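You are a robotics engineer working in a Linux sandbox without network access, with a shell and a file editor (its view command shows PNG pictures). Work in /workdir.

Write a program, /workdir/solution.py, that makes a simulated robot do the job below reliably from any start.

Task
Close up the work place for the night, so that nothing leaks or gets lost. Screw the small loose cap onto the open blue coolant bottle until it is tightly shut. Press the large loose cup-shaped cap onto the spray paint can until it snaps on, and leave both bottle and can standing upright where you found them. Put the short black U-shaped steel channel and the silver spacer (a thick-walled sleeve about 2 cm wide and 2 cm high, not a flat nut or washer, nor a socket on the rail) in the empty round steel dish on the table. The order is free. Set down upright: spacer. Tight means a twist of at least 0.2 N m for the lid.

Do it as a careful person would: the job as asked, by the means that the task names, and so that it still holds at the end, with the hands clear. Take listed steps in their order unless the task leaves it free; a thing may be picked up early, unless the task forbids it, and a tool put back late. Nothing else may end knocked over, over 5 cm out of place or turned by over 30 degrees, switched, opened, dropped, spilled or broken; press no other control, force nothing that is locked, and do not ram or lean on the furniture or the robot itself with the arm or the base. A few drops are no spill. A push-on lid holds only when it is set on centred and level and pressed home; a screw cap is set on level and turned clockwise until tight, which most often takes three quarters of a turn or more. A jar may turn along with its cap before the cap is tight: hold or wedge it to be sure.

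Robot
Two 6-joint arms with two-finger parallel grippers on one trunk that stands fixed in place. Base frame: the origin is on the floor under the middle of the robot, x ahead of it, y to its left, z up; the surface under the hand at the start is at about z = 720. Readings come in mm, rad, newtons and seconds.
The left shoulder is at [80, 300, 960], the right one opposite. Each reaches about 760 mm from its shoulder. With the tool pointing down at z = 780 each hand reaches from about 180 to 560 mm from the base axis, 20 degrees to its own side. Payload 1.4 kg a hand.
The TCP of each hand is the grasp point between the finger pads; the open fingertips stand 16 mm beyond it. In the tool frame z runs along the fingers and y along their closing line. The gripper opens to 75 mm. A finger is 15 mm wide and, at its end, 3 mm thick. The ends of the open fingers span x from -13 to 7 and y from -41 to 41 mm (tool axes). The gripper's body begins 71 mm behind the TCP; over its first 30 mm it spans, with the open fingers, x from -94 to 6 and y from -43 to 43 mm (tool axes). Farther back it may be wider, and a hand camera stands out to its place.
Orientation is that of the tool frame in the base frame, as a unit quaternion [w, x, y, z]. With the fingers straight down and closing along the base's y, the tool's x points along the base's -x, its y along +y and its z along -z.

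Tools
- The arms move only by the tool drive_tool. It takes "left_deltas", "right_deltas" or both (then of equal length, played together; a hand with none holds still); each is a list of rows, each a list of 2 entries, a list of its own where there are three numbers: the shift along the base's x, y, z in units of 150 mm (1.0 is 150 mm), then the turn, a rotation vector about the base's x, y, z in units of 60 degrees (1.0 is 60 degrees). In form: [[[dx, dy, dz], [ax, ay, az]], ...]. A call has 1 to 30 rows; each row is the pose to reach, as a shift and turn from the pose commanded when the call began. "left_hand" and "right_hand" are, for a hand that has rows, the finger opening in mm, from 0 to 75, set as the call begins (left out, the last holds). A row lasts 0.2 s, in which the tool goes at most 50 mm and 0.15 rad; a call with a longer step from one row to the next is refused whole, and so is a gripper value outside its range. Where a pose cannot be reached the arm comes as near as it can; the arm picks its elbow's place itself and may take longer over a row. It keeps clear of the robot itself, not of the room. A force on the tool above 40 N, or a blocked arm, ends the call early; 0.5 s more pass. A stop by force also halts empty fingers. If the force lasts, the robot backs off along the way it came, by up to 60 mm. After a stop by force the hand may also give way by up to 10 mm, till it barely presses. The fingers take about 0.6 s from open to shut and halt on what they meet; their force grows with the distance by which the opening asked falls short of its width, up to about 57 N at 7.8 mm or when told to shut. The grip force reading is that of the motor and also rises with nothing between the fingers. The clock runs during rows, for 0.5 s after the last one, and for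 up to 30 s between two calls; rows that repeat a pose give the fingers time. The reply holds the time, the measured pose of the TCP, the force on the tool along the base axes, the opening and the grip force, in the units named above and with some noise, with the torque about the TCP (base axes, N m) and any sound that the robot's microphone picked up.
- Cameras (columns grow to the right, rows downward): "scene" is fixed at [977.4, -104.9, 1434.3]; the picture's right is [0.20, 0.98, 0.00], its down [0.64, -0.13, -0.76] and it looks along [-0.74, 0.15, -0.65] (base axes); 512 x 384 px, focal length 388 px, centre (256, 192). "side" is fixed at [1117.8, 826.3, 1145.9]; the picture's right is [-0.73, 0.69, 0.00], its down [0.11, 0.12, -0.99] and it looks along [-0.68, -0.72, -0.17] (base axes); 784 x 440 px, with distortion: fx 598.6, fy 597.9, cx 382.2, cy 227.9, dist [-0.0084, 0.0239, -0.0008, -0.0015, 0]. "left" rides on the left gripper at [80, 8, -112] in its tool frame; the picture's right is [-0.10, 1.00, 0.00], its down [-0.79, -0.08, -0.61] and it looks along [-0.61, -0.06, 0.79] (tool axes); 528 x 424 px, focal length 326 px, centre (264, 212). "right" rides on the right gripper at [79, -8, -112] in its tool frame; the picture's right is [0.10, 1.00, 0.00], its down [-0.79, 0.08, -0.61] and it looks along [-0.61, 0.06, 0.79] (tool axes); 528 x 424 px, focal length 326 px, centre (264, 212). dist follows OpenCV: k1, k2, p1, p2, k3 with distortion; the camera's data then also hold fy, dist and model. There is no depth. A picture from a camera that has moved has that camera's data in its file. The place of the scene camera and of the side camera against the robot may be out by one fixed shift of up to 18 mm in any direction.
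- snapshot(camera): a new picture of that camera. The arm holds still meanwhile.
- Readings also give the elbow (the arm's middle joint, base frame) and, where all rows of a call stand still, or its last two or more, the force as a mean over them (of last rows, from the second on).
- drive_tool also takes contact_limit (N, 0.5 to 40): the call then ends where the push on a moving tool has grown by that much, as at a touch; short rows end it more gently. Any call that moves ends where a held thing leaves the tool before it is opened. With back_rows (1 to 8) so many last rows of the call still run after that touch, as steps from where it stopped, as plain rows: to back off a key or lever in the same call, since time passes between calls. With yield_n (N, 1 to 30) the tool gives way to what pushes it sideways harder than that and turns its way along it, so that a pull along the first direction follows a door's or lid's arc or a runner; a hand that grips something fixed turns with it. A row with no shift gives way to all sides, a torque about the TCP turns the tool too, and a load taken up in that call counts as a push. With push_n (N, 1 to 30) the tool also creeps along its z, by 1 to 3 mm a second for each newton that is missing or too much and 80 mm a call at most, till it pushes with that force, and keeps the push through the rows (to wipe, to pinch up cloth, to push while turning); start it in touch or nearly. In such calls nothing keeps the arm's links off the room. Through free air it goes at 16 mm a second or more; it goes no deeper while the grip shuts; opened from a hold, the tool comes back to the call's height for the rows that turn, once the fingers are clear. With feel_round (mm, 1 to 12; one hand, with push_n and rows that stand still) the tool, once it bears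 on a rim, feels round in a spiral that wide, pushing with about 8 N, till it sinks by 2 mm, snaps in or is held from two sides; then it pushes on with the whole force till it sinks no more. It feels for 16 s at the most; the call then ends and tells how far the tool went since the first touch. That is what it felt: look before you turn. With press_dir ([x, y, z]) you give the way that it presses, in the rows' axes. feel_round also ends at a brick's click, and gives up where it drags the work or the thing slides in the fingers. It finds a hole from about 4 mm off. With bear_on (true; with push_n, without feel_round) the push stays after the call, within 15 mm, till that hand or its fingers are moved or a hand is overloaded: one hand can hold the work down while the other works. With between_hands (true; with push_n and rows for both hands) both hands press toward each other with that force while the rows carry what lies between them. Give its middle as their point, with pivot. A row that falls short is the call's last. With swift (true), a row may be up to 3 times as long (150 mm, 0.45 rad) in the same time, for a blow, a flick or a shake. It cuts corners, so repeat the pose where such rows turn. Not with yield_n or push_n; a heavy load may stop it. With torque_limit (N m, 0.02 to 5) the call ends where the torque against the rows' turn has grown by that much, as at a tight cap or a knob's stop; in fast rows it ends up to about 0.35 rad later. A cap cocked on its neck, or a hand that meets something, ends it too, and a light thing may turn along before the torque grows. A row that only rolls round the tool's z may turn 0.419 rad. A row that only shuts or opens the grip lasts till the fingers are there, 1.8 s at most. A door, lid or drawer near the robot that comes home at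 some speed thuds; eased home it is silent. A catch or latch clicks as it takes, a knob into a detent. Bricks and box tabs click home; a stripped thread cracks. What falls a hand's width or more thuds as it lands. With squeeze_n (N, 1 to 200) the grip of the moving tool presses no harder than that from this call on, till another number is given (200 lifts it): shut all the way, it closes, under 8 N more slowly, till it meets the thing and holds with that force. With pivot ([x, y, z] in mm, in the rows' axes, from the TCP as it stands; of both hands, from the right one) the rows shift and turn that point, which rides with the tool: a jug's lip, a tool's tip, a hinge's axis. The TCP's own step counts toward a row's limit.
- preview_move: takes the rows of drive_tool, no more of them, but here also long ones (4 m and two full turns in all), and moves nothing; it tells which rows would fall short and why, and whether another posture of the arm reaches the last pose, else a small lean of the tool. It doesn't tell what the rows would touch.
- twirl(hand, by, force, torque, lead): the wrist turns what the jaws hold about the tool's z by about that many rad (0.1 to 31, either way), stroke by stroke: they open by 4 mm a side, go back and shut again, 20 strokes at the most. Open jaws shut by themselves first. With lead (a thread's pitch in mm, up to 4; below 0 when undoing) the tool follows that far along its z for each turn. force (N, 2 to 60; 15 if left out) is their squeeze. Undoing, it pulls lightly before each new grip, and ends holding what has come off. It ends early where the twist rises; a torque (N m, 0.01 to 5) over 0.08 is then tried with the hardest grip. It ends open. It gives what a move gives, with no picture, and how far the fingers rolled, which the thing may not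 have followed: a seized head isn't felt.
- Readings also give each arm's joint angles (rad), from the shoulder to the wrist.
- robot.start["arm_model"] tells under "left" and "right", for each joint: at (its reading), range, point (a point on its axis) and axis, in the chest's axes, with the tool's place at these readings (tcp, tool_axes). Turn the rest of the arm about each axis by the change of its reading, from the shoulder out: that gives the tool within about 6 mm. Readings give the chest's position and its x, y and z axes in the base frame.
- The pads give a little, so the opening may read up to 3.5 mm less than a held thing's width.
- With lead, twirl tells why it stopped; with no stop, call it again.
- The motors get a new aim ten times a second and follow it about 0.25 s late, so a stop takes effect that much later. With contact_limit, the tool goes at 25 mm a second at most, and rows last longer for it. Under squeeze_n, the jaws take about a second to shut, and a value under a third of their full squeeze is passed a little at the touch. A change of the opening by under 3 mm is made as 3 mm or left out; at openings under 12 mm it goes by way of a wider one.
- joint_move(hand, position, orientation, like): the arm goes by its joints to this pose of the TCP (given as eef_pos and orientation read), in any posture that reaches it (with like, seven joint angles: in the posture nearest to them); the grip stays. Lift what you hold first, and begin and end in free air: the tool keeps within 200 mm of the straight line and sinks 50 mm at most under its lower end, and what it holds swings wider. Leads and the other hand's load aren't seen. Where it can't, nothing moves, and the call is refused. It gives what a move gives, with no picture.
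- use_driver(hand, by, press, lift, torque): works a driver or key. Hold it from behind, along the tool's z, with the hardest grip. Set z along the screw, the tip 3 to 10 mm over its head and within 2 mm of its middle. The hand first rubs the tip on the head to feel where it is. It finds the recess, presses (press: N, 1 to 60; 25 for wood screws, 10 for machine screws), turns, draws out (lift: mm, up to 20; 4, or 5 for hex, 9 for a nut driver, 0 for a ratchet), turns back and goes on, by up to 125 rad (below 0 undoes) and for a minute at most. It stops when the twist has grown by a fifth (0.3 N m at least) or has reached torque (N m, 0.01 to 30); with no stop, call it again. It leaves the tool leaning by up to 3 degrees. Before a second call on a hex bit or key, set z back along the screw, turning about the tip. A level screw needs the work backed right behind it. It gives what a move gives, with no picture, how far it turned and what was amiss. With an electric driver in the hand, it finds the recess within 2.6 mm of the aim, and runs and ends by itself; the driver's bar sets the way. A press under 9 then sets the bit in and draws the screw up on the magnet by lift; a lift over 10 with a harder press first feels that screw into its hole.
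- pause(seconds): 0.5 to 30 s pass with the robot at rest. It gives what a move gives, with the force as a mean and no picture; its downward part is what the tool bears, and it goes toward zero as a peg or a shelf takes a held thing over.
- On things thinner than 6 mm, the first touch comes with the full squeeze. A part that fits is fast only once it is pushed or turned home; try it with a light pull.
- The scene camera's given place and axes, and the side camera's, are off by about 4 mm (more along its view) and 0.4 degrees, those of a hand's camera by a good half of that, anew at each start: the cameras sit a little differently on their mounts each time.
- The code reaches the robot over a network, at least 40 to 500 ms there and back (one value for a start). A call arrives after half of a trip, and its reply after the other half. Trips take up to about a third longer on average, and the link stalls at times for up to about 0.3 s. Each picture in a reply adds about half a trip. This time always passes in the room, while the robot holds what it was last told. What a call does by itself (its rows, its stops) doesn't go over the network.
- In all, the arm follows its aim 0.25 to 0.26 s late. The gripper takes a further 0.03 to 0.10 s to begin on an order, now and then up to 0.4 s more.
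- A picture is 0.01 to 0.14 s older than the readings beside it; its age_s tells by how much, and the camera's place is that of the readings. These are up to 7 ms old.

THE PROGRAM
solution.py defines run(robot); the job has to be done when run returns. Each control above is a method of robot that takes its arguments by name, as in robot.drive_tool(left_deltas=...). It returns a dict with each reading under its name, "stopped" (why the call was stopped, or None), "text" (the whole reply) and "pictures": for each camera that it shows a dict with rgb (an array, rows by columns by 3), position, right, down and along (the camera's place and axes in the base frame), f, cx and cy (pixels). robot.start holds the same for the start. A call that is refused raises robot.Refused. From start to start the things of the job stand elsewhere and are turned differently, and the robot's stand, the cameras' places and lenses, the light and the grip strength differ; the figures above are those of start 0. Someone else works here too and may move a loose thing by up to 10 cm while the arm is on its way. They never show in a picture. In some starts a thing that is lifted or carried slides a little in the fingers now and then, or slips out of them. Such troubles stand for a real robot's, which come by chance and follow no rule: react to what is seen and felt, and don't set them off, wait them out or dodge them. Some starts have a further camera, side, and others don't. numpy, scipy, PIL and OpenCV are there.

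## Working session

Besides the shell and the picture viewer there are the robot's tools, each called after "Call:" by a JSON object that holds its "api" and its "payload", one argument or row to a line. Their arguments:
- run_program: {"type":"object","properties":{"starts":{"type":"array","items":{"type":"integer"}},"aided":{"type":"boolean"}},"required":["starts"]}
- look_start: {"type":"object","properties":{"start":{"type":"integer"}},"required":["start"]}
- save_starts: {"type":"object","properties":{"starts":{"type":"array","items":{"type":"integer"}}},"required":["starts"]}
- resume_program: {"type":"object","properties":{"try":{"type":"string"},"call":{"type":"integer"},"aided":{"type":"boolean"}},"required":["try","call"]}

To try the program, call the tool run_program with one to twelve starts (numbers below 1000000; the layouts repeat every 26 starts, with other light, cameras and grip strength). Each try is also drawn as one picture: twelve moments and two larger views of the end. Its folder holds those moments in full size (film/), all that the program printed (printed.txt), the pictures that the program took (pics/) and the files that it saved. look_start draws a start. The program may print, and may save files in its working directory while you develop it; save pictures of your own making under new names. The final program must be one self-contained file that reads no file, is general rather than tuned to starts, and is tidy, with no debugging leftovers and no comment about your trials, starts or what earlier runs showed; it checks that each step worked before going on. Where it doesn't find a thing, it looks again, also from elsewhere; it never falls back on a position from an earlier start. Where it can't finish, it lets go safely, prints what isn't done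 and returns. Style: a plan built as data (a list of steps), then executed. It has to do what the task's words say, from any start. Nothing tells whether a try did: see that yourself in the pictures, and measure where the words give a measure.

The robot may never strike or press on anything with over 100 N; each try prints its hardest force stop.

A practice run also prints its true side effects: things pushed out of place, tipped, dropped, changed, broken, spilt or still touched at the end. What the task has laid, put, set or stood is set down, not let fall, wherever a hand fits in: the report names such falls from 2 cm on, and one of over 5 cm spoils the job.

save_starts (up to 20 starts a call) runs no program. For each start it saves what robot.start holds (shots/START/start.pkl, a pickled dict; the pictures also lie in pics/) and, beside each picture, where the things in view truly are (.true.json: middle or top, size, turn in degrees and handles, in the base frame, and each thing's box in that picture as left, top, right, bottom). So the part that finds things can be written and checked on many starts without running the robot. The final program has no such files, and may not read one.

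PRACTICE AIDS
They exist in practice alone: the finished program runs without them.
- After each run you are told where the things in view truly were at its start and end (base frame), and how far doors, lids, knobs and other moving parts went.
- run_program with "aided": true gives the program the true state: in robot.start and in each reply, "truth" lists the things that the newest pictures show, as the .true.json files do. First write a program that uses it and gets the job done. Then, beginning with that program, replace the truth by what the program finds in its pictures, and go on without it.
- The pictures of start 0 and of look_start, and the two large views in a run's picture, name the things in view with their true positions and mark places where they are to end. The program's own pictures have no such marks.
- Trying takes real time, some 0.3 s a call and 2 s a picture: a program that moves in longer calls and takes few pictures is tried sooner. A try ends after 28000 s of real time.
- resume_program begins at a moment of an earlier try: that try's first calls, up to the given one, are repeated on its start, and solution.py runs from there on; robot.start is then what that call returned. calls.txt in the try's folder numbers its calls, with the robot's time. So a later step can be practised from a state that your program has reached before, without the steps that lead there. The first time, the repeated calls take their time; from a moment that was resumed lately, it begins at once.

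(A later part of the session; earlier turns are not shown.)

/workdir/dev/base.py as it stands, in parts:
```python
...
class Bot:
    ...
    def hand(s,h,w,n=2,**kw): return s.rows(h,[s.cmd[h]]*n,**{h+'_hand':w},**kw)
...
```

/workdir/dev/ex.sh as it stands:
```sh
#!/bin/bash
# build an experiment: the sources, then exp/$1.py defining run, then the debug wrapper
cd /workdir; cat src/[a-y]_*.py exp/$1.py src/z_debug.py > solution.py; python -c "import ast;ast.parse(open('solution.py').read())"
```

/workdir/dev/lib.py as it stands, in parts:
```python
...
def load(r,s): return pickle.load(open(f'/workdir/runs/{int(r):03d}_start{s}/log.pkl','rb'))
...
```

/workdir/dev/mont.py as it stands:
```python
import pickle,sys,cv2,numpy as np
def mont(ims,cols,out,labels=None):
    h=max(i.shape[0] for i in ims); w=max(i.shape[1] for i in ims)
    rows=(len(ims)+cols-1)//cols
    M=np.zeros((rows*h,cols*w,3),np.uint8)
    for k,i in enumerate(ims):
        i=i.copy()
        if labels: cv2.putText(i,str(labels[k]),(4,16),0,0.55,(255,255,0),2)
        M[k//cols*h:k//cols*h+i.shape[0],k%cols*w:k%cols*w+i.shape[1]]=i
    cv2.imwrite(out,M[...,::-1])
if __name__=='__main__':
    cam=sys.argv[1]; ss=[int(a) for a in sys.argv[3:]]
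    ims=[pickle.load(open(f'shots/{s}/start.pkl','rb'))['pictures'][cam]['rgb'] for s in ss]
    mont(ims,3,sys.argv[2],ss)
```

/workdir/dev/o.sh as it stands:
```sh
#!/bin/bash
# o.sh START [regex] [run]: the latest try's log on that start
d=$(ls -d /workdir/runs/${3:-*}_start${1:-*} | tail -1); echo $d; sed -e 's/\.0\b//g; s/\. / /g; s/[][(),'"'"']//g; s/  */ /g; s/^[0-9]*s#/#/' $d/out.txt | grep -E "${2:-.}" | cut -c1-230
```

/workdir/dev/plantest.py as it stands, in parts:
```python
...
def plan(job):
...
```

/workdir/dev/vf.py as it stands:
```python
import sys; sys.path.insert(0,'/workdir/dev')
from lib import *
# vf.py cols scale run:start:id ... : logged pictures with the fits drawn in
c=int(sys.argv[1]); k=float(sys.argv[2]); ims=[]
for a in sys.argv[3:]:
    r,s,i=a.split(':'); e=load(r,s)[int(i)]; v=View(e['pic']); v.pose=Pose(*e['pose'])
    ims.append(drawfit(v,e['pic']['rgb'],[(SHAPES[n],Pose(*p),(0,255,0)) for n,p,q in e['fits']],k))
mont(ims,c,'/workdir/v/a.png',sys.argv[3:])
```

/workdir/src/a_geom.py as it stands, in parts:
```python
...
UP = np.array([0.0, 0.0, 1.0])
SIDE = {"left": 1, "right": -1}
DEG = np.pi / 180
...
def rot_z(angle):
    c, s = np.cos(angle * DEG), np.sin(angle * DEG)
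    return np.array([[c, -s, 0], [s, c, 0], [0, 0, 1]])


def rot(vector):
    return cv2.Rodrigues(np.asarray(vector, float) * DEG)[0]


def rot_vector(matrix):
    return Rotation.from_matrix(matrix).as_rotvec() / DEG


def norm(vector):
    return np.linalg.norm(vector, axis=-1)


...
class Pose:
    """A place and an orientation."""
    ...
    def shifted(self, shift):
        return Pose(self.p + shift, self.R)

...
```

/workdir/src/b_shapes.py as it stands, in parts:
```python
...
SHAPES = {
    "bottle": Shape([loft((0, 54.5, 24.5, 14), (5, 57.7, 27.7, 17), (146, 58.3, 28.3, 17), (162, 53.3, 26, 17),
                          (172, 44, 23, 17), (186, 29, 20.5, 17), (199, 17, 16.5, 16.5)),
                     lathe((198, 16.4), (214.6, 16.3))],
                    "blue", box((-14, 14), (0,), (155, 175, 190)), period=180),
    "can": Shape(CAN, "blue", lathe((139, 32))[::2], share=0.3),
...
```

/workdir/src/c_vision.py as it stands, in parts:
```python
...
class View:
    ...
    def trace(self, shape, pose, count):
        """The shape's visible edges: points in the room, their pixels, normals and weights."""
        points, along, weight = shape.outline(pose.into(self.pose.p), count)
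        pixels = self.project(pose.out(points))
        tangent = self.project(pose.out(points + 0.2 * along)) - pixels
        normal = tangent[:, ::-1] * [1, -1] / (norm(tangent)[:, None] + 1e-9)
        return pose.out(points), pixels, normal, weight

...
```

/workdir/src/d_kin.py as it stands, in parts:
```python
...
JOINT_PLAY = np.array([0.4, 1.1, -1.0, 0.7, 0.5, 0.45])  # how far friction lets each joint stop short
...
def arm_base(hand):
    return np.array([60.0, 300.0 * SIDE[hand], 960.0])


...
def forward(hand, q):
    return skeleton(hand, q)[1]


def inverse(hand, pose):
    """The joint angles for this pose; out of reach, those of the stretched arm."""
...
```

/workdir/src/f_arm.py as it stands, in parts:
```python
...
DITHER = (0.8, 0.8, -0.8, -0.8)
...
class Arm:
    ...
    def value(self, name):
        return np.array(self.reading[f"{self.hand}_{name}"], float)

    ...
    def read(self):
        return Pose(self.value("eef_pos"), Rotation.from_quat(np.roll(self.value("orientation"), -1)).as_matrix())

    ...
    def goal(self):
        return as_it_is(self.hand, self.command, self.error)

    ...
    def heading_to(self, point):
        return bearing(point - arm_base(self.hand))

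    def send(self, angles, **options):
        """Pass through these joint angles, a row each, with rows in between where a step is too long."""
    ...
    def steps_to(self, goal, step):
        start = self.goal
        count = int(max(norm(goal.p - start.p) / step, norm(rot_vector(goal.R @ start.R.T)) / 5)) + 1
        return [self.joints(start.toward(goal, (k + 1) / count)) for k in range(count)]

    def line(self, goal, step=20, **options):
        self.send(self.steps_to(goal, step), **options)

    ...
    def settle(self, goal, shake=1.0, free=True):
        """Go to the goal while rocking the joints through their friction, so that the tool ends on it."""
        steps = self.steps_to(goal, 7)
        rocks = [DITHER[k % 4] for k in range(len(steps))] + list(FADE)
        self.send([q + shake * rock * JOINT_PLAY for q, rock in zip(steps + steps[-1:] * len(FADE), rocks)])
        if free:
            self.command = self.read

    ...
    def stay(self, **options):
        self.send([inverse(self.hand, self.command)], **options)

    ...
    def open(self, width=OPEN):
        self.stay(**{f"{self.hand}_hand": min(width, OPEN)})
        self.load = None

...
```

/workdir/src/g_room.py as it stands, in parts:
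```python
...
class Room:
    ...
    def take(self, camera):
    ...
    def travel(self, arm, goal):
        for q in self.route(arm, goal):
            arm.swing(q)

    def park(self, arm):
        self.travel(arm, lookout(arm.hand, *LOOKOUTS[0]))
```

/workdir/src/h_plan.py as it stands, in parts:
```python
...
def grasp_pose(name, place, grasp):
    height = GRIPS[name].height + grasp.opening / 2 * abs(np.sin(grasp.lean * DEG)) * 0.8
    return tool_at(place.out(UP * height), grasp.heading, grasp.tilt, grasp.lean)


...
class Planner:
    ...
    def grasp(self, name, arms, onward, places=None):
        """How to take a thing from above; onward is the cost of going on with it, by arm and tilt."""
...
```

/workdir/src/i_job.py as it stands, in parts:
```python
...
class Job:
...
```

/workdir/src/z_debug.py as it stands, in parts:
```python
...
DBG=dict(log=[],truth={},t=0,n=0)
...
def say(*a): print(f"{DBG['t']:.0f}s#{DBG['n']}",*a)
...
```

```bash
cd /workdir; dev/o.sh 9 . | tail -22; dev/o.sh 4 . | tail -8; for s in 0 2 3 6 7 8; do dev/o.sh $s 'Not|SLIP|side|hold|seated|tight|stop|refound|FAILED|spot|end'; done
```

```text
#40 let go channelT629 -20 734 y-63 t0
#42 12 look r channel 630.3 -12.8 737.3 y115 q0.75 s1.00 T629 -20 734 y-63 t0
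#48 13 look r spacer 455.8 36.8 723.1 y0 q0.84 s1.00 T458 29 720 y-174 t0
#52 14 look r spacer 456.8 38.5 722.6 y0 q0.85 s1.00 T458 29 720 y-174 t0
#55 15 look r spacer 457.8 37.1 723.1 y-0 q0.77 s1.00 T458 29 720 y-174 t0
#57 at spacer right h40 t30 l0 o50 0.9 0.4 0.5 T458 29 720 y-174 t0
#61 16 load spacer pinch -0.2 0.1 17.3 tilt30.9 q0.90 w18.6 451.5 32.4 749.2 T452 25 745 y-175 t2
#64 17 load spacer pinch 0.2 0.6 17.1 tilt32 q0.80 w18.6 527.4 -65.9 810.5 T528 -69 808 y171 t2
#64 17 look r dish 609.5 -23 725.4 y0 q0.73 s0.79 T614 -26 720 y179 t0
#68 18 load spacer pinch -0.5 -0.2 17.3 tilt30.5 q0.80 w18.6 576.1 -40.5 753.3 T576 -46 751 y172 t1
#70 touch -1.2 T582 -44 736 y172 t1
#70 release T582 -44 736 y172 t1
#73 let go spacerT582 -44 734 y172 t0
#75 19 look r spacer 580.4 -38.6 738.1 y0 q0.83 s1.00 T582 -44 734 y172 t0
#81 20 look r cup 569.8 -272 718.9 y0 q0.79 s0.59 T 570 -270 720 y-90 t0
#84 21 look r cup 569.6 -269.2 717 y0 q0.79 s1.00 T 570 -270 720 y-90 t0
#86 at cup right h78 t40 l0 o75 5.2 -0.3 22.5 T 570 -270 720 y-90 t0
#90 22 load cup pinch 1.8 5 63.4 tilt45.3 q0.73 w62 572.8 -268.8 717.5 T 573 -268 720 y-89 t2
#93 23 load cup pinch 2.3 5.8 63.4 tilt42.7 q0.79 w62 528.1 -181.2 894.2 T 531 -184 889 y-151 t2
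#93 23 look r can FAILED 544 -139.5 719.6 y0 q0.40 s0.26 T 540 -159 719 y109 t11
Not done: press the cup onto the can the can is nowhere to be seen.
#122 end; cpu 36
#101 let go cupT 408 -211 867 y-21 t0
#102 spot 459.4 259.5 720 67 stay
#107 24 look l cap 536.1 198.1 726 y0 q0.91 s1.00 T540 200 720 y-90 t0
#110 25 look l cap 536.1 195.8 727 y0 q0.88 s1.00 T540 200 720 y-90 t0
#111 at cap left h18 t15 l0 o68 1.3 0.6 0.3 T540 200 720 y-90 t0
#115 26 load cap pinch 1.3 0.1 17.4 tilt16.1 q0.92 w38.6 531.1 196.8 757.7 T535 201 750 y-90 t1
Not done: screw the cap onto the bottle there is no way to reach the bottle.
#115 end; cpu 36
/workdir/runs/028_start0
#31 | stopped in row 4 right hand: the held thing left the tool; the commanded pose is now the measured one
Not done: put the channel in the dish the right arm stopped in row 4 right hand: the held thing left the tool; the commanded pose is now the measured one.
#34 SLIP channel at 338.9 -138.9 799 T 332 -139 720 y108 t0 48 34 26
#55 refound channel 330 -138.5 720 T 332 -139 720 y108 t0
#140 spot 429.3 225.9 720 27 stay
#163 39 side 439.9 216.3 723.2 lean1.6 q0.46 s0.74 T430 225 720 y-151 t0
#167 hold 403.8 195.4 831.6 goal 402.9 196.2 832.1 0 0.1 0.1 is 402.5 196.6 832.3 w 54.4 T432 221 720 y-143 t0
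#186 seated 4 T432 222 928 y-19 t0 T432 222 720 y-143 t0
#240 | stopped in row 1 right hand: the held thing left the tool; the commanded pose is now the measured one
Not done: screw the cap onto the bottle the left arm stopped in row 1 right hand: the held thing left the tool; the commanded pose is now the measured one.
#243 SLIP cap at 447.4 222.5 935.6 T449 226 925 y46 t4 40 40 22
Not done: screw the cap onto the bottle the cap is nowhere to be seen.
Not done: screw the cap onto the bottle the cap is nowhere to be seen.
#318 end; cpu 53
/workdir/runs/028_start2
#1 | left hand out of reach approached as far as the arm can: row 4 row 4: joint 4 at its end 1 is at the shoulder; short by 16 mm and 0 rad
#102 spot 389.3 257.9 720 40 stay
#124 27 side 395.5 262 719.9 lean1 q0.57 s0.69 T390 260 720 y-138 t0
#129 hold 362.3 233.1 844.1 goal 361.9 232.5 840.9 -0.3 0.1 0.2 is 362.7 233 841.8 w 55.3 T389 261 720 y-141 t0
#143 seated 8 T389 262 927 y-124 t1 T390 260 720 y-141 t1
#195 tight 10 15 11 7 9 11 7 13 12 -1 -7 -8 7 8 10 11 7 10 12 8 12 -6 0 -8 11 11 8 10 10 12 16 27 36 39 5 -9 -7 47 74 3 T392 258 924 y-38 t2 T393 254 719 y-145 t3
#205 end; cpu 34
/workdir/runs/028_start3
#102 spot 426.8 303.2 720 75 stay
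#124 27 side 429.1 300.8 723.8 lean0.1 q0.46 s0.83 T426 301 720 y75 t0
#128 hold 418.5 266.7 831.4 goal 418.9 266.4 829.8 -0 0.1 -0.1 is 418.8 266.5 830 w 55.4 T428 300 720 y79 t0
#171 seated 30 T426 302 928 y3 t1 T426 301 720 y78 t1
#223 tight 8 12 18 12 8 13 13 16 9 -2 -5 -2 12 14 13 9 14 7 11 8 11 2 -7 -2 7 9 11 11 12 18 14 31 34 36 -1 -9 -6 42 63 0 T431 302 924 y86 t1 T433 301 720 y71 t1
#233 end; cpu 35
/workdir/runs/028_start6
#104 spot 481.9 100 720 43 MOVE
#146 30 side 488.2 100.8 725.2 lean0.7 q0.70 s0.82 T484 98 720 y42 t0
#150 hold 454.5 70 838.5 goal 454.8 69.5 840.3 0.1 -0 0 is 454.8 69.6 840.3 w 54.9 T485 96 720 y45 t0
#164 seated -11 T485 97 928 y-71 t0 T484 97 720 y45 t0
#216 tight 13 9 10 10 13 9 12 11 9 -3 -7 -7 7 5 14 11 13 9 10 10 3 6 -3 -9 8 11 8 13 14 12 18 30 38 44 -13 -5 -5 47 64 6 T488 96 924 y11 t1 T490 95 720 y38 t1
#232 34 look l bottle FAILED 485.1 104.8 728.7 y56 q0.48 s0.68 T492 93 720 y38 t0
#245 refound bottle 498.8 98.6 720 T492 93 720 y38 t0
#249 42 look l bottle FAILED 491 89.7 724.3 y-176 q0.43 s0.69 T492 93 720 y38 t0
#262 refound bottle 508.7 82.7 720 T492 93 720 y38 t0
#266 50 look l bottle FAILED 490.1 92.4 725.1 y39 q0.50 s0.62 T492 93 720 y38 t0
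#279 refound bottle 508.6 82.7 720 T492 93 720 y38 t0
#283 58 look l bottle FAILED 490.3 92.4 724.7 y39 q0.51 s0.62 T492 93 720 y38 t0
#296 refound bottle 506.6 83.1 720 T492 93 720 y38 t0
#318 end; cpu 54
/workdir/runs/028_start7
#21 7 look r channel FAILED 626.6 5.9 720 y129 q0.47 s0.50 T508 -46 720 y53 t0
#34 refound channel 508.6 -49.8 720 T508 -46 720 y53 t0
#121 spot 442.1 157.1 720 50 MOVE
#162 37 side 456.6 156.9 716.3 lean0 q0.76 s0.83 T444 151 720 y-132 t0
#167 hold 425 120.7 829 goal 426 119.9 828.2 0 -0 -0.4 is 425.6 119.3 827.3 w 54.4 T445 151 720 y-132 t0
#190 seated 9 T445 150 927 y-40 t0 T444 151 720 y-132 t0
#241 tight 14 13 16 17 13 17 11 10 8 6 -8 -8 12 10 13 12 15 14 12 11 13 1 -10 -7 18 10 8 7 13 6 20 28 31 28 12 -6 -5 66 -2 T446 150 925 y49 t1 T446 149 720 y-133 t1
#271 end; cpu 51
/workdir/runs/028_start8
#100 spot 422.1 233.7 720 -124 MOVE
#144 29 side 430.6 234.8 721.6 lean0.4 q0.72 s0.81 T422 232 720 y58 t0
#148 hold 404.8 199 831.5 goal 404.8 200.1 832.8 0.1 -0.2 -0.1 is 404.4 200.4 832.7 w 54.8 T419 233 720 y56 t1
#183 seated 20 T419 235 927 y-15 t1 T420 234 720 y56 t1
#235 tight 8 8 12 8 9 11 6 13 8 6 -7 -3 11 9 12 4 11 7 11 8 9 6 -8 -8 11 10 10 11 8 11 14 28 31 39 -1 -10 -8 41 75 1 T422 233 924 y72 t2 T425 231 720 y53 t2
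#249 36 look l bottle FAILED 419.4 235.5 721.4 y54 q0.56 s0.72 T425 231 720 y53 t0
Not done: put the bottle back the bottle is nowhere to be seen.
Not done: put the bottle back the bottle is nowhere to be seen.
Not done: put the bottle back the bottle is nowhere to be seen.
#347 end; cpu 54
```

View /workdir/runs/028_start9/film.png

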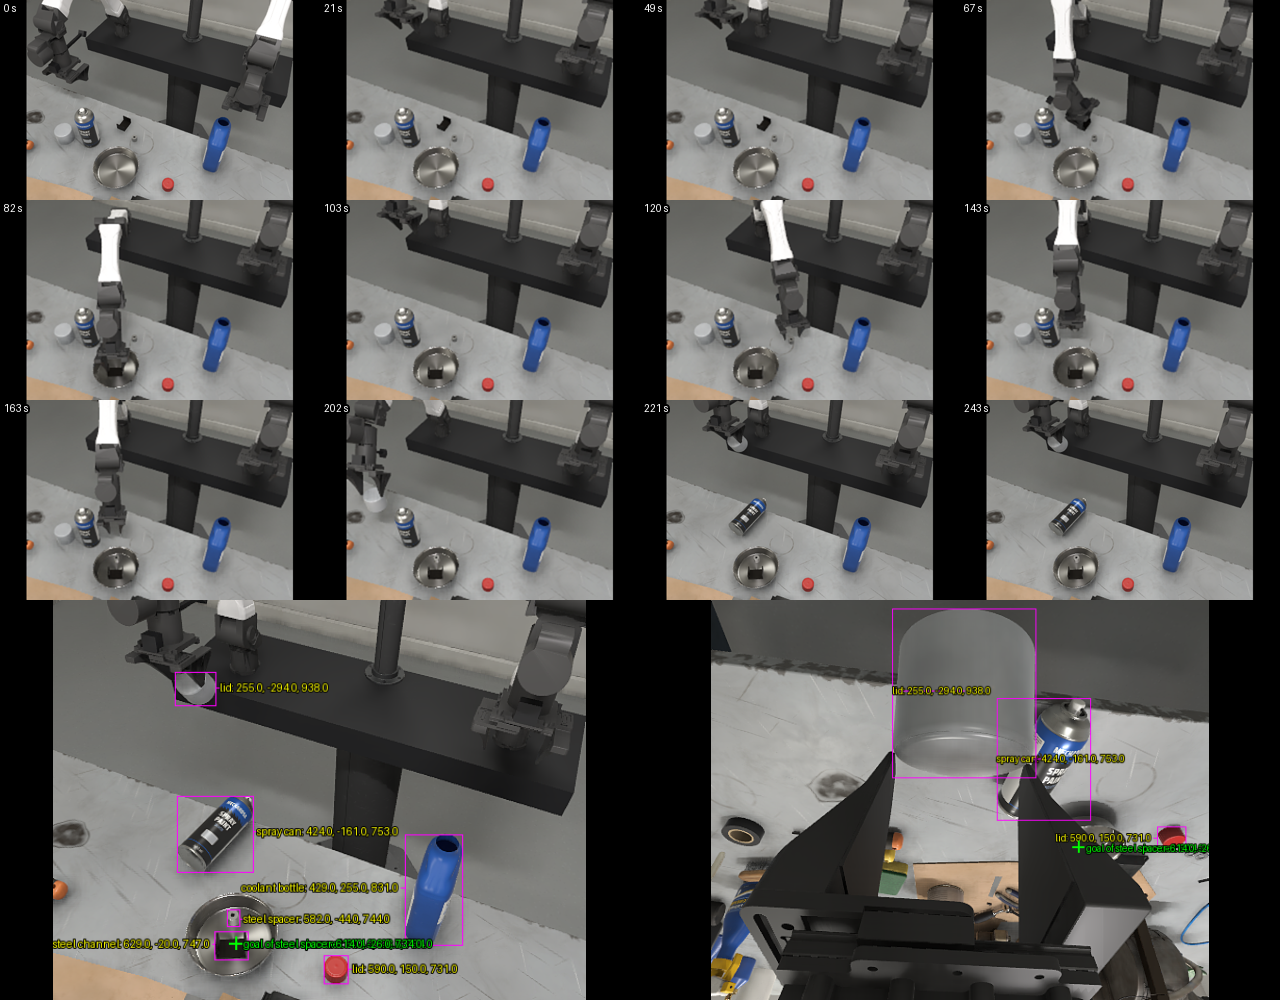

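```bash
cd /workdir; dev/o.sh 0 . | sed -n '/hold 403/,/SLIP cap/p'; dev/o.sh 3 'neck|touch|seated' | tail -12;  dev/o.sh 8 'neck|seated' | tail -12; sed -n '186,241p' runs/028_start0/calls.txt | cut -c1-150 | tail -12; python dev/vf.py 3 0.75 28:9:20 28:9:21 28:9:22 28:0:39 28:3:27 28:2:27
```

```text
#167 hold 403.8 195.4 831.6 goal 402.9 196.2 832.1 0 0.1 0.1 is 402.5 196.6 832.3 w 54.4 T432 221 720 y-143 t0
#169 40 load cap pinch 1 -2.9 15.7 tilt9 q0.79 w38.8 426.3 225.3 984.5 T429 225 978 y-20 t1
#169 neck 429.2 221.6 945.7 q0.55 rel 2.9 -3.7 -38.9 true 3 -4.
#172 touch 3 T432 230 944 y-19 t0
#174 41 load cap pinch 1.2 -2.7 15.7 tilt9.1 q0.80 w38.8 427.9 229.9 982.1 T431 230 976 y-19 t0
#174 neck 427.1 220.9 948.7 q0.52 rel -0.8 -9.1 -33.3 true 1 -9.
#179 42 load cap pinch 1.2 -2.9 15.7 tilt8.7 q0.78 w38.8 427.1 221.3 984 T430 223 978 y-18 t1
#179 neck 427.1 219.5 948.3 q0.54 rel -0 -1.8 -35.7 true 2 -2.
#186 touch -0.5 T432 222 928 y-19 t0
#186 seated 4 T432 222 928 y-19 t0 T432 222 720 y-143 t0
#240 | stopped in row 1 right hand: the held thing left the tool; the commanded pose is now the measured one
Not done: screw the cap onto the bottle the left arm stopped in row 1 right hand: the held thing left the tool; the commanded pose is now the measured one.
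#243 SLIP cap at 447.4 222.5 935.6 T449 226 925 y46 t4 40 40 22
/workdir/runs/028_start3
#39 touch 1.6 T625 28 735 y66 t5
#68 touch 2.3 T574 53 734 y23 t1
#130 neck 425.9 299.1 945.5 q0.66 rel -1.4 -3.7 -35.5 true 0 -3.
#134 touch 0.6 T425 305 943 y-4 t1
#136 neck 424.7 299.7 946.2 q0.65 rel 2.1 -5.5 -30.3 true 5 -5.
#143 neck 424.2 298.8 946.8 q0.64 rel -1.1 -1 -32.6 true 1 0.
#150 neck 423.7 298.8 946.5 q0.62 rel 0.2 0.3 -32.6 true 3 2.
#157 neck 423.7 298.5 946.4 q0.65 rel 1.9 0.6 -32.2 true 5 3.
#164 neck 423.6 299.8 946.6 q0.63 rel -2.8 -0.1 -33.1 true 0 2.
#171 touch 0.1 T426 302 928 y3 t1
#171 seated 30 T426 302 928 y3 t1 T426 301 720 y78 t1
/workdir/runs/028_start8
#150 neck 413.8 233.9 945.6 q0.65 rel -3.5 -0.7 -38.8 true -1 -1.
#155 neck 413.2 232.5 947 q0.61 rel 1.5 -8.1 -28.5 true 6 -8.
#162 neck 413.5 233.1 947.2 q0.60 rel 0.5 -0.7 -33 true 5 0.
#169 neck 414 233.7 946.8 q0.61 rel 0.6 -1.2 -33.1 true 5 0.
#176 neck 414.4 233.5 946.3 q0.62 rel 4.2 -1.2 -31.4 true 8 0.
#183 seated 20 T419 235 927 y-15 t1 T420 234 720 y56 t1
230 507.2 s drive_tool
231 509.7 s drive_tool
232 512.5 s drive_tool
233 516.3 s drive_tool
234 518.5 s drive_tool
235 519.5 s drive_tool
236 521.2 s drive_tool
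237 522.3 s drive_tool
238 523.2 s drive_tool
239 524.5 s drive_tool
240 525.4 s drive_tool
241 527.6 s pause
```

View /workdir/v/a.png

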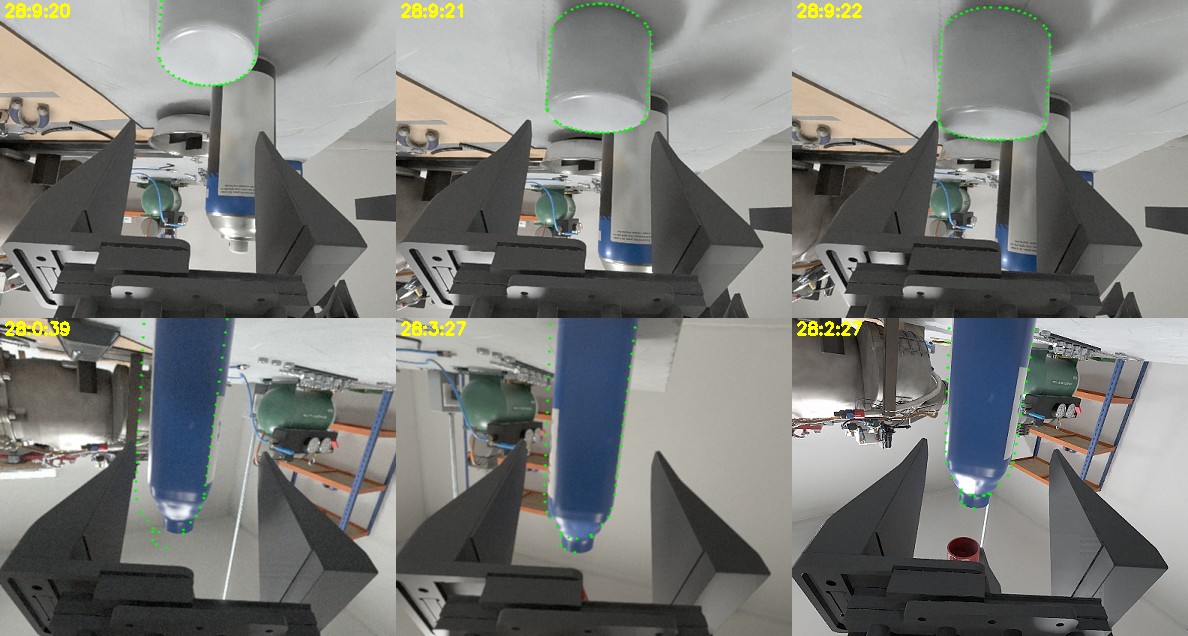

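```bash
cd /workdir; cat > dev/t1.py <<'E'
import sys; sys.path.insert(0,'/workdir/dev')
from lib import *
import os
for s in (0,2,3,4,6,7,8,9):
    T=pickle.load(open(f'/workdir/runs/028_start{s}/trace.pkl','rb'))
    m=[norm(t[4]) for t in T if t[0]=='settle' and t[5]]
    print(s,len(m),np.percentile(m,[50,90]),'first',round(m[0],1),'big',[(t[1][0],t[4].round().astype(int).tolist()) for t in T if t[0]=='settle' and t[5] and norm(t[4])>5])
    for h in SIDE:
        d=np.array([t[3]-t[2] for t in T if t[0]=='swing' and t[1]==h]); print('    ',h,np.percentile(abs(d),75,axis=0).round(2).tolist())
E
python dev/t1.py
```

```text
0 33 [1.8 3.6] first 1.7 big [('r', [-1, -1, -5]), ('r', [3, 1, 5])]
     left [0.45, 0.49, 0.56, 0.37, 0.4, 0.31]
     right [0.46, 0.78, 1.26, 0.47, 0.45, 0.44]
2 27 [2.5 4.5] first 16.5 big [('l', [-1, 0, -16])]
     left [0.37, 0.81, 1.34, 0.89, 0.32, 0.36]
     right [0.52, 0.65, 0.78, 0.47, 0.39, 0.49]
3 45 [1.7 5.6] first 2.7 big [('l', [-4, 2, -10]), ('l', [3, -1, 7]), ('l', [-3, 2, -5]), ('l', [3, -2, 8]), ('l', [-2, 1, -6])]
     left [0.25, 0.96, 1.19, 0.51, 0.2, 0.28]
     right [0.36, 0.7, 0.59, 0.36, 0.18, 0.27]
4 16 [1.7 8.4] first 4.3 big [('l', [-5, 3, -10]), ('l', [4, -2, 9]), ('l', [-3, 2, -5]), ('l', [3, -1, 5])]
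     left [0.36, 0.74, 1.15, 0.32, 0.23, 0.39]
     right [0.28, 0.6, 0.54, 0.6, 0.35, 0.34]
6 42 [2.  4.2] first 1.4 big [('r', [-3, -1, -6]), ('r', [4, 0, 7])]
     left [0.2, 0.62, 0.56, 0.35, 0.23, 0.4]
     right [0.35, 0.72, 0.77, 0.44, 0.26, 0.21]
7 44 [2.2 4.7] first 1.0 big [('l', [-7, 6, -11]), ('l', [4, -2, 7]), ('r', [3, 1, 5])]
     left [0.31, 0.97, 1.17, 0.75, 0.41, 0.42]
     right [0.26, 0.73, 0.66, 0.54, 0.16, 0.35]
8 45 [1.5 3.2] first 1.6 big []
     left [0.26, 0.69, 0.8, 0.42, 0.28, 0.28]
     right [0.34, 0.66, 0.61, 0.39, 0.17, 0.28]
9 12 [ 3.3 21.6] first 1.5 big [('r', [-3, -1, -4]), ('r', [-5, -3, -6]), ('r', [5, 0, 25]), ('r', [5, 0, 22])]
     left [0.29, 0.58, 0.56, 0.33, 0.21, 0.36]
     right [0.3, 1.01, 5.84, 3.61, 1.36, 1.17]
```

```bash
cd /workdir; cat > dev/t1.py <<'E'
import sys; sys.path.insert(0,'/workdir/dev')
from lib import *
import matplotlib; matplotlib.use('Agg'); import matplotlib.pyplot as plt
fig,ax=plt.subplots(2,3,figsize=(13,7)); ax=ax.ravel()
for s in (0,3,4,6,7,8):
    T=pickle.load(open(f'/workdir/runs/028_start{s}/trace.pkl','rb'))
    for t in T:
        if t[0]=='settle' and not t[5]: continue
        r=norm((forward(t[1],t[2]).p-arm_base(t[1]))[:2]); d=t[3]-t[2]
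        for j in range(6): ax[j].plot(r,d[j],'b.' if t[0]=='swing' else 'r.',ms=4)
for j in range(6): ax[j].set_title(f'joint {j}'); ax[j].grid(); ax[j].set_ylim(-2.5,2.5)
plt.tight_layout(); plt.savefig('v/a.png',dpi=80)
E
python dev/t1.py || python -c "import matplotlib"
```

```text
Traceback (most recent call last):
  File "/workdir/dev/t1.py", line 3, in <module>
    import matplotlib; matplotlib.use('Agg'); import matplotlib.pyplot as plt
    ^^^^^^^^^^^^^^^^^
ModuleNotFoundError: No module named 'matplotlib'
Traceback (most recent call last):
  File "<string>", line 1, in <module>
    import matplotlib
ModuleNotFoundError: No module named 'matplotlib'
```

```bash
cd /workdir; cat > dev/t1.py <<'E'
import sys; sys.path.insert(0,'/workdir/dev')
from lib import *
ims=[np.full((300,400,3),255,'u1') for _ in range(6)]
for im in ims:
    for y in range(-2,3): cv2.line(im,(0,150-60*y),(400,150-60*y),(200,200,200))
    for x in range(200,701,100): cv2.line(im,(int((x-180)*.8),0),(int((x-180)*.8),300),(200,200,200))
for s in (0,3,4,6,7,8):
    T=pickle.load(open(f'/workdir/runs/028_start{s}/trace.pkl','rb'))
    for t in T:
        if t[0]=='settle' and not t[5]: continue
        r=norm((forward(t[1],t[2]).p-arm_base(t[1]))[:2]); d=t[3]-t[2]
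        for j in range(6): cv2.circle(ims[j],(int((r-180)*.8),int(150-60*d[j])),2,(0,0,255) if t[0]=='swing' else (255,0,0),-1)
mont(ims,3,'/workdir/v/a.png',[f'joint {j}' for j in range(6)])
T=pickle.load(open(f'/workdir/runs/028_start7/trace.pkl','rb'))
for i,t in enumerate(T):
    if t[0]=='settle' and t[5] and norm(t[4])>6:
        for u in T[i-2:i+2]: print(u[0],u[2].round(),(u[3]-u[2]).round(1))
        print()
E
python dev/t1.py
```

```text
swing [-39.  50.  71.  22.  24.  25.] [ 0.3  1.3  0.4  0.8 -0.9  0.1]
swing [-28.  70.  43.  27.  16.  17.] [-0.1  0.3 -1.2  2.6  0.2  0.7]
settle [-28.  73.  45.  22.  16.  17.] [ 0.3  0.5  0.4  1.4 -0.6 -0. ]
settle [-28.  76.  44.  20.  16.  17.] [-0.2  0.1 -1.8  0.9  0.3  0.2]

swing [-40.  12. 109.  43.   1.   1.] [ 0.5 -1.1 -1.7  1.5 -0.4  0.2]
swing [-40.  29. 119.   1.   1.   1.] [ 0.3 -1.6 -1.3  1.2 -0.4  0.4]
settle [-39.  34. 120.  -6.   0.   0.] [ 0.3 -1.   0.1 -0.3 -0.4  0.2]
settle [-39.  34. 120.  -6.   0.   0.] [ 0.1 -0.3 -0.4  0.5 -0.2 -0. ]
```

View /workdir/v/a.png

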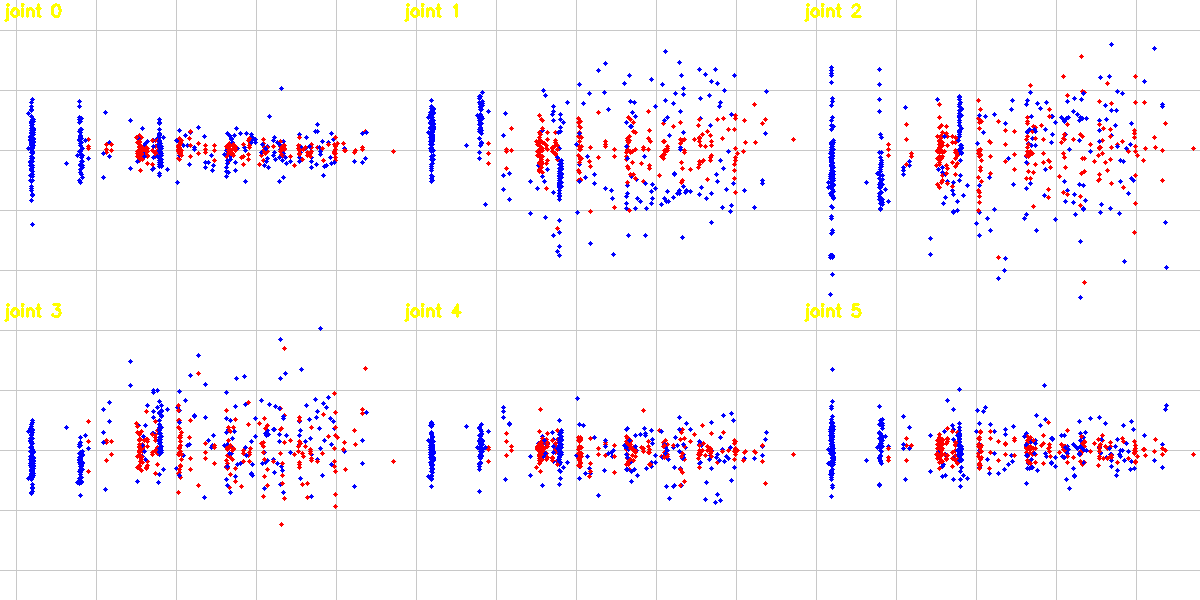

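```bash
cd /workdir; cat > exp/gauge.py <<'E'
PROBE=np.array([1.0,2.2,-2.6,2.2,1.2,1.2])
def run(robot):
    job=Job(robot); room=job.room
    for arm in room.arms.values():
        pose, heading = arm.goal, arm.heading_to(arm.goal.p)
        arm.line(pose.shifted(40 * UP))
        arm.line(Pose(np.r_[pose.p[:2], 1020], rot(rot_z(heading) @ [0, -14, 0]) @ pose.R))
        room.park(arm)
    room.take('scene')
    room.places={n:Pose(t['centre'][:2]+[720],rot_z(t['yaw'])) for n,t in DBG['truth'].items() if n in SHAPES}
    for n in ('channel','spacer','cup','cap'):
        if n not in room.places: continue
        g=job.plan.grasp(n,room.arms.values(),lambda a,t:0)[1]; arm=g.arm
        P=grasp_pose(n,room.places[n],g).shifted(40*UP)
        room.travel(arm,P.shifted(55*UP))
        q=inverse(arm.hand,arm.command); lag=[]
        for s in (1,-1):
            arm.send([q+s*PROBE*k for k in (0.5,1,1)]); lag.append(q+s*PROBE-inverse(arm.hand,arm.read))
        play=(lag[0]-lag[1])/2; off=(lag[0]+lag[1])/2
        arm.command=forward(arm.hand,inverse(arm.hand,arm.command)-off)
        out=[n,arm.hand[0],int(norm((P.p-arm_base(arm.hand))[:2])),'play',play.round(2).tolist(),'off',off.round(2).tolist()]
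        JOINT_PLAY[:]=play
        for amp in (1.0,1.25):
            arm.settle(P.shifted(30*UP),shake=amp,free=False); out+=['|',arm.pose.p-P.p-30*UP]
            st=arm.steps_to(P,7); arm.send([q+amp*DITHER[k%4]*JOINT_PLAY for k,q in enumerate(st)]); out+=[arm.pose.p-P.p]
            arm.settle(P,shake=amp,free=False); out+=[arm.pose.p-P.p]
        say(*out)
        arm.line(P.shifted(55*UP)); room.park(arm)
E
dev/ex.sh gauge
```

```text
(no output)
```

Call:
{"api": "run_program", "payload": {
  "starts": [7,9,4],
  "aided": true
}}

```text
start 7: the program ran to its end; ended at 145 s after 55 calls; force stops 0; side effects: none; picture: runs/029_start7/film.png
truly, at the start (base frame, mm): coolant bottle middle [444.0, 155.0, 831.0], turned -45.0 degrees; spray can middle [496.0, -314.0, 809.0], turned 7.0 degrees; steel channel middle [558.0, -105.0, 733.0], turned 54.0 degrees; dish top [614.0, 32.0, 734.0], turned 163.0 degrees; steel spacer middle [386.0, 27.0, 730.0], turned 137.0 degrees; lid middle [570.0, -220.0, 746.0], turned -90.0 degrees; lid middle [590.0, 200.0, 731.0], turned -90.0 degrees; washer middle [650.0, 290.0, 721.0], turned -90.0 degrees; washer middle [650.0, 350.0, 721.0], turned -90.0 degrees; washer middle [658.0, 320.0, 721.0], turned -90.0 degrees; cross screwdriver middle [665.0, -400.0, 735.0], turned -86.0 degrees; nut middle [657.0, 454.0, 724.0], turned -40.0 degrees; nut middle [651.0, 482.0, 724.0], turned -65.0 degrees; flat screwdriver middle [715.0, -420.0, 735.0], turned -83.0 degrees; nut middle [645.0, 510.0, 724.0], turned -90.0 degrees; steel parts dish middle [614.0, 32.0, 741.0], turned 163.0 degrees
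truly, at the end (base frame, mm): coolant bottle middle [444.0, 155.0, 831.0], turned -45.0 degrees; spray can middle [496.0, -314.0, 809.0], turned 7.0 degrees; steel channel middle [558.0, -105.0, 733.0], turned 54.0 degrees; dish top [614.0, 32.0, 734.0], turned 163.0 degrees; steel spacer middle [386.0, 27.0, 730.0], turned 137.0 degrees; lid middle [570.0, -220.0, 746.0], turned -90.0 degrees; lid middle [590.0, 200.0, 731.0], turned -90.0 degrees
truly, parts that move: pliers handle turns from 0 (shut) to 28 (open) degrees: 0 at the start, 0 to 0 on the way, 0 at the end

start 9: the program ran to its end; ended at 142 s after 53 calls; force stops 0; side effects: none; picture: runs/029_start9/film.png
truly, at the start (base frame, mm): coolant bottle middle [429.0, 255.0, 831.0], turned -178.0 degrees; spray can middle [543.0, -176.0, 809.0], turned 109.0 degrees; steel channel middle [432.0, -100.0, 733.0], turned -4.0 degrees; dish top [614.0, -26.0, 734.0], turned 179.0 degrees; steel spacer middle [475.0, -32.0, 730.0], turned -172.0 degrees; lid middle [570.0, -270.0, 746.0], turned -90.0 degrees; cross screwdriver middle [665.0, -450.0, 735.0], turned -86.0 degrees; lid middle [590.0, 150.0, 731.0], turned -90.0 degrees; steel parts dish middle [614.0, -26.0, 741.0], turned 179.0 degrees; flat screwdriver middle [715.0, -470.0, 735.0], turned -83.0 degrees; washer middle [650.0, 300.0, 721.0], turned -90.0 degrees; washer middle [658.0, 270.0, 721.0], turned -90.0 degrees; nut middle [657.0, 404.0, 724.0], turned -40.0 degrees; nut middle [651.0, 432.0, 724.0], turned -65.0 degrees; nut middle [645.0, 460.0, 724.0], turned -90.0 degrees; sponge middle [800.0, -380.0, 736.0]
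truly, at the end (base frame, mm): coolant bottle middle [429.0, 255.0, 831.0], turned -178.0 degrees; spray can middle [543.0, -176.0, 809.0], turned 109.0 degrees; steel channel middle [432.0, -100.0, 733.0], turned -4.0 degrees; dish top [614.0, -26.0, 734.0], turned 179.0 degrees; steel spacer middle [475.0, -32.0, 730.0], turned -172.0 degrees; lid middle [570.0, -270.0, 746.0], turned -90.0 degrees; lid middle [590.0, 150.0, 731.0], turned -90.0 degrees

start 4: the program ran to its end; ended at 141 s after 57 calls; force stops 0; side effects: none; picture: runs/029_start4/film.png
truly, at the start (base frame, mm): coolant bottle middle [460.0, 258.0, 831.0], turned 70.0 degrees; spray can middle [407.0, -211.0, 809.0], turned -79.0 degrees; steel channel middle [375.0, -77.0, 733.0], turned 57.0 degrees; dish top [543.0, -35.0, 734.0], turned 120.0 degrees; steel spacer middle [483.0, 145.0, 730.0], turned 60.0 degrees; lid middle [520.0, -220.0, 746.0], turned -90.0 degrees; cross screwdriver middle [615.0, -400.0, 735.0], turned -86.0 degrees; lid middle [540.0, 200.0, 731.0], turned -90.0 degrees; flat screwdriver middle [665.0, -420.0, 735.0], turned -83.0 degrees; washer middle [600.0, 290.0, 721.0], turned -90.0 degrees; steel parts dish middle [543.0, -35.0, 741.0], turned 120.0 degrees; washer middle [600.0, 350.0, 721.0], turned -90.0 degrees; washer middle [608.0, 320.0, 721.0], turned -90.0 degrees; nut middle [607.0, 454.0, 724.0], turned -40.0 degrees; nut middle [601.0, 482.0, 724.0], turned -65.0 degrees; sponge middle [750.0, -330.0, 736.0]
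truly, at the end (base frame, mm): coolant bottle middle [460.0, 258.0, 831.0], turned 70.0 degrees; spray can middle [407.0, -211.0, 809.0], turned -79.0 degrees; steel channel middle [375.0, -77.0, 733.0], turned 57.0 degrees; dish top [543.0, -35.0, 734.0], turned 120.0 degrees; steel spacer middle [483.0, 145.0, 730.0], turned 60.0 degrees; lid middle [520.0, -220.0, 746.0], turned -90.0 degrees; lid middle [540.0, 200.0, 731.0], turned -90.0 degrees; washer middle [600.0, 290.0, 721.0], turned -90.0 degrees; washer middle [600.0, 350.0, 721.0], turned -90.0 degrees; washer middle [608.0, 320.0, 721.0], turned -90.0 degrees; cross screwdriver middle [615.0, -400.0, 735.0], turned -86.0 degrees
```

```bash
cd /workdir; for s in 7 9 4; do cat runs/029_start$s/out.txt | sed 's/, / /g; s/  */ /g'; done
```

```text
37s#16 channel r 531 play [0.24 0.82 -0.13 0.16 0.2 0.18] off [0.0 -0.02 -0.05 -0.05 -0.06 -0.08] | [0.2 0.1 1.3] [-0. 1.1 3.2] [1.6 0.4 0.9] | [-1.8 -0.5 -2.9] [-0.1 1.1 2.7] [1.5 0.9 2.1]
70s#28 spacer l 420 play [0.18 0.87 -0.72 0.39 0.32 0.48] off [0.2 0.01 -0.8 0.85 0.01 -0.12] | [0.7 1. 1.7] [3.4 0.7 4.8] [2. 0.5 2. ] | [ 1.8 -0. 2.9] [1.4 2.5 0.4] [ 0.5 -0. 2.1]
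105s#41 cup r 512 play [0.15 1.04 -0.57 0.36 0.43 0.36] off [0.06 -0.37 0.41 -0.17 -0.1 0.12] | [-0.6 -1.9 -2.3] [1. 1.1 5.6] [-0.5 0.6 0.5] | [-0.6 -0.2 1.9] [-1.1 0. 2.7] [0.6 0.1 0.5]
139s#53 cap l 536 play [0.32 1.13 -0.18 0.26 0.17 0.3] off [-0.07 -0.42 0.53 -0.61 0.0 -0.08] | [ 2. -0.9 1.5] [2.9 1.3 4. ] [2.2 0.3 3.8] | [ 2. -1.4 1.4] [2.6 1.1 1.6] [2.3 0.2 2. ]
145s#55 end; cpu 2
36s#16 channel l 542 play [0.29 1.03 -0.26 0.29 0.32 0.29] off [0.0 -0.35 0.27 -0.27 -0.06 -0.08] | [-0.5 0.3 -0.6] [0.8 0.6 2.6] [ 0.4 0.7 -0.2] | [ 1.7 -0. 1.1] [0.5 2.1 1. ] [ 1.1 -0.2 1.2]
68s#27 spacer r 489 play [0.28 1.1 -0.65 0.65 0.05 0.28] off [-0.02 -0.12 -0.14 -0.19 -0.16 0.07] | [ 2.3 -0.4 1.1] [-0.3 -0.1 -0.5] [ 0.4 -1.2 -1. ] | [2.5 0.1 1.7] [-1.2 -0.1 0.1] [ 1.4 -0.1 2. ]
101s#38 cup r 509 play [0.21 1.33 -0.91 0.73 0.39 0.55] off [0.1 -0.61 0.91 -0.58 -0.3 -0.11] | [0.7 0.5 2.4] [1.6 0.4 3.7] [-0.1 0.2 -0.2] | [-0.5 0.2 -2.3] [-0.7 1.8 2.3] [ 0.7 0.1 -1.4]
135s#50 cap l 546 play [0.28 1.35 -0.7 0.47 0.26 0.23] off [0.14 -0.32 0.11 -0.2 -0.12 0.28] | [1.2 0.2 4.4] [2.6 1.4 6.5] [2.2 0. 3.1] | [0.3 1. 1.5] [1. 2.5 4.6] [-0.4 0.4 2.8]
142s#53 end; cpu 1
35s#16 channel l 486 play [0.21 0.78 -0.35 0.14 0.39 0.24] off [0.0 -0.18 0.03 -0.06 0.01 0.0] | [-2.3 1. -1.8] [ 0.8 -1. 2.4] [-1.4 0.7 -0.7] | [-0.7 0.5 -0.9] [-0.1 1.9 -0.2] [-0.6 0.5 -0.8]
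67s#28 spacer l 446 play [0.17 1.02 -0.69 0.56 0.37 0.34] off [0.03 0.1 -0.19 0.04 -0.09 -0.15] | [ 0.7 -1.6 0.5] [ 1.6 -0.7 2.9] [-0.1 -0.5 0.8] | [-0.8 0.2 -0.4] [-0.6 1.1 0.2] [ 0.6 -0.1 0.8]
100s#41 cup r 463 play [0.23 0.67 -0.15 0.08 0.34 0.29] off [0.08 -0.34 0.34 -0.25 -0.12 -0.02] | [0.4 0.2 3.1] [1.1 0.5 4.2] [-0.9 -0.4 1.8] | [-1.4 -0.5 -1.6] [0.6 1.8 3. ] [-0.3 0.1 0.9]
134s#54 cap l 486 play [0.27 0.95 -0.46 0.4 0.41 0.27] off [0.11 -0.16 0.14 -0.13 -0.11 0.07] | [-0.1 0.5 -0.4] [1.8 0.3 3.4] [ 0.5 -0.3 0.8] | [-0.2 0.9 1.1] [-0.2 2.3 1.6] [ 0.6 -0.1 2.3]
141s#57 end; cpu 3
```

```bash
cd /workdir; cat > exp/gauge.py <<'E'
PROBE=np.array([1.0,2.2,-2.6,2.2,1.2,1.2])
def run(robot):
    job=Job(robot); room=job.room
    for arm in room.arms.values():
        pose, heading = arm.goal, arm.heading_to(arm.goal.p)
        arm.line(pose.shifted(40 * UP))
        arm.line(Pose(np.r_[pose.p[:2], 1020], rot(rot_z(heading) @ [0, -14, 0]) @ pose.R))
        room.park(arm)
    room.take('scene')
    room.places={n:Pose(t['centre'][:2]+[720],rot_z(t['yaw'])) for n,t in DBG['truth'].items() if n in SHAPES}
    arm=room.arms['left']
    P=forward('left',np.array([-28,73,45,22,16,17.]))
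    def show(tag):
        say(tag,arm.read.p-arm.command.p,rot_vector(arm.read.R@arm.command.R.T),inverse('left',arm.read)-inverse('left',arm.command),arm.value('wrist_force'),(arm.value('joint angles')/DEG))
    arm.settle(arm.goal,free=False); show('park')
    room.travel(arm,P.shifted(28*UP)); show('travel')
    for sh in (1,1,1.6,1):
        arm.settle(P,shake=sh,free=False); show(f'settle {sh}')
    arm.stay(); arm.stay(); show('stay')
    for dz in (10,0,10):
        arm.settle(P.shifted(dz*UP),free=False); show(f'dz {dz}')
    q=inverse(arm.hand,arm.command); lag=[]
    for s in (1,-1):
        arm.send([q+s*PROBE*k for k in (0.5,1,1)]); lag.append(q+s*PROBE-inverse(arm.hand,arm.read))
    say('play',(lag[0]-lag[1])/2,'off',(lag[0]+lag[1])/2)
    say(arm.reading['text'][-300:])
E
dev/ex.sh gauge
```

```text
(no output)
```

Call:
{"api": "run_program", "payload": {
  "starts": [7],
  "aided": true
}}

```text
start 7: the program ran to its end; ended at 53 s after 21 calls; force stops 0; side effects: none; picture: runs/030_start7/film.png
truly, at the start (base frame, mm): coolant bottle middle [444.0, 155.0, 831.0], turned -45.0 degrees; spray can middle [496.0, -314.0, 809.0], turned 7.0 degrees; steel channel middle [558.0, -105.0, 733.0], turned 54.0 degrees; dish top [614.0, 32.0, 734.0], turned 163.0 degrees; steel spacer middle [386.0, 27.0, 730.0], turned 137.0 degrees; lid middle [570.0, -220.0, 746.0], turned -90.0 degrees; lid middle [590.0, 200.0, 731.0], turned -90.0 degrees; washer middle [650.0, 290.0, 721.0], turned -90.0 degrees; washer middle [650.0, 350.0, 721.0], turned -90.0 degrees; washer middle [658.0, 320.0, 721.0], turned -90.0 degrees; cross screwdriver middle [665.0, -400.0, 735.0], turned -86.0 degrees; nut middle [657.0, 454.0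, 724.0], turned -40.0 degrees; nut middle [651.0, 482.0, 724.0], turned -65.0 degrees; flat screwdriver middle [715.0, -420.0, 735.0], turned -83.0 degrees; nut middle [645.0, 510.0, 724.0], turned -90.0 degrees; steel parts dish middle [614.0, 32.0, 741.0], turned 163.0 degrees
truly, at the end (base frame, mm): coolant bottle middle [444.0, 155.0, 831.0], turned -45.0 degrees; spray can middle [496.0, -314.0, 809.0], turned 7.0 degrees; steel channel middle [558.0, -105.0, 733.0], turned 54.0 degrees; dish top [614.0, 32.0, 734.0], turned 163.0 degrees; steel spacer middle [386.0, 27.0, 730.0], turned 137.0 degrees; steel parts dish middle [614.0, 32.0, 741.0], turned 163.0 degrees; lid middle [590.0, 200.0, 731.0], turned -90.0 degrees; long tube offcut middle [817.0, 55.0, 728.0], turned -90.0 degrees; lid middle [570.0, -220.0, 746.0], turned -90.0 degrees; pliers handle middle [875.0, -6.0, 732.0], turned to 0.0 degrees (shut 0.0, open 28.0); washer middle [650.0, 290.0, 721.0], turned -90.0 degrees; long tube offcut middle [898.0, 61.0, 728.0], turned -90.0 degrees; diagonal pliers middle [902.0, -12.0, 732.0], turned -132.0 degrees; washer middle [658.0, 320.0, 721.0], turned -90.0 degrees; washer middle [650.0, 350.0, 721.0], turned -90.0 degrees; grease tin middle [881.0, -196.0, 781.0], turned -90.0 degrees
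truly, parts that move: pliers handle turns from 0 (shut) to 28 (open) degrees: 0 at the start, 0 to 0 on the way, 0 at the end
```

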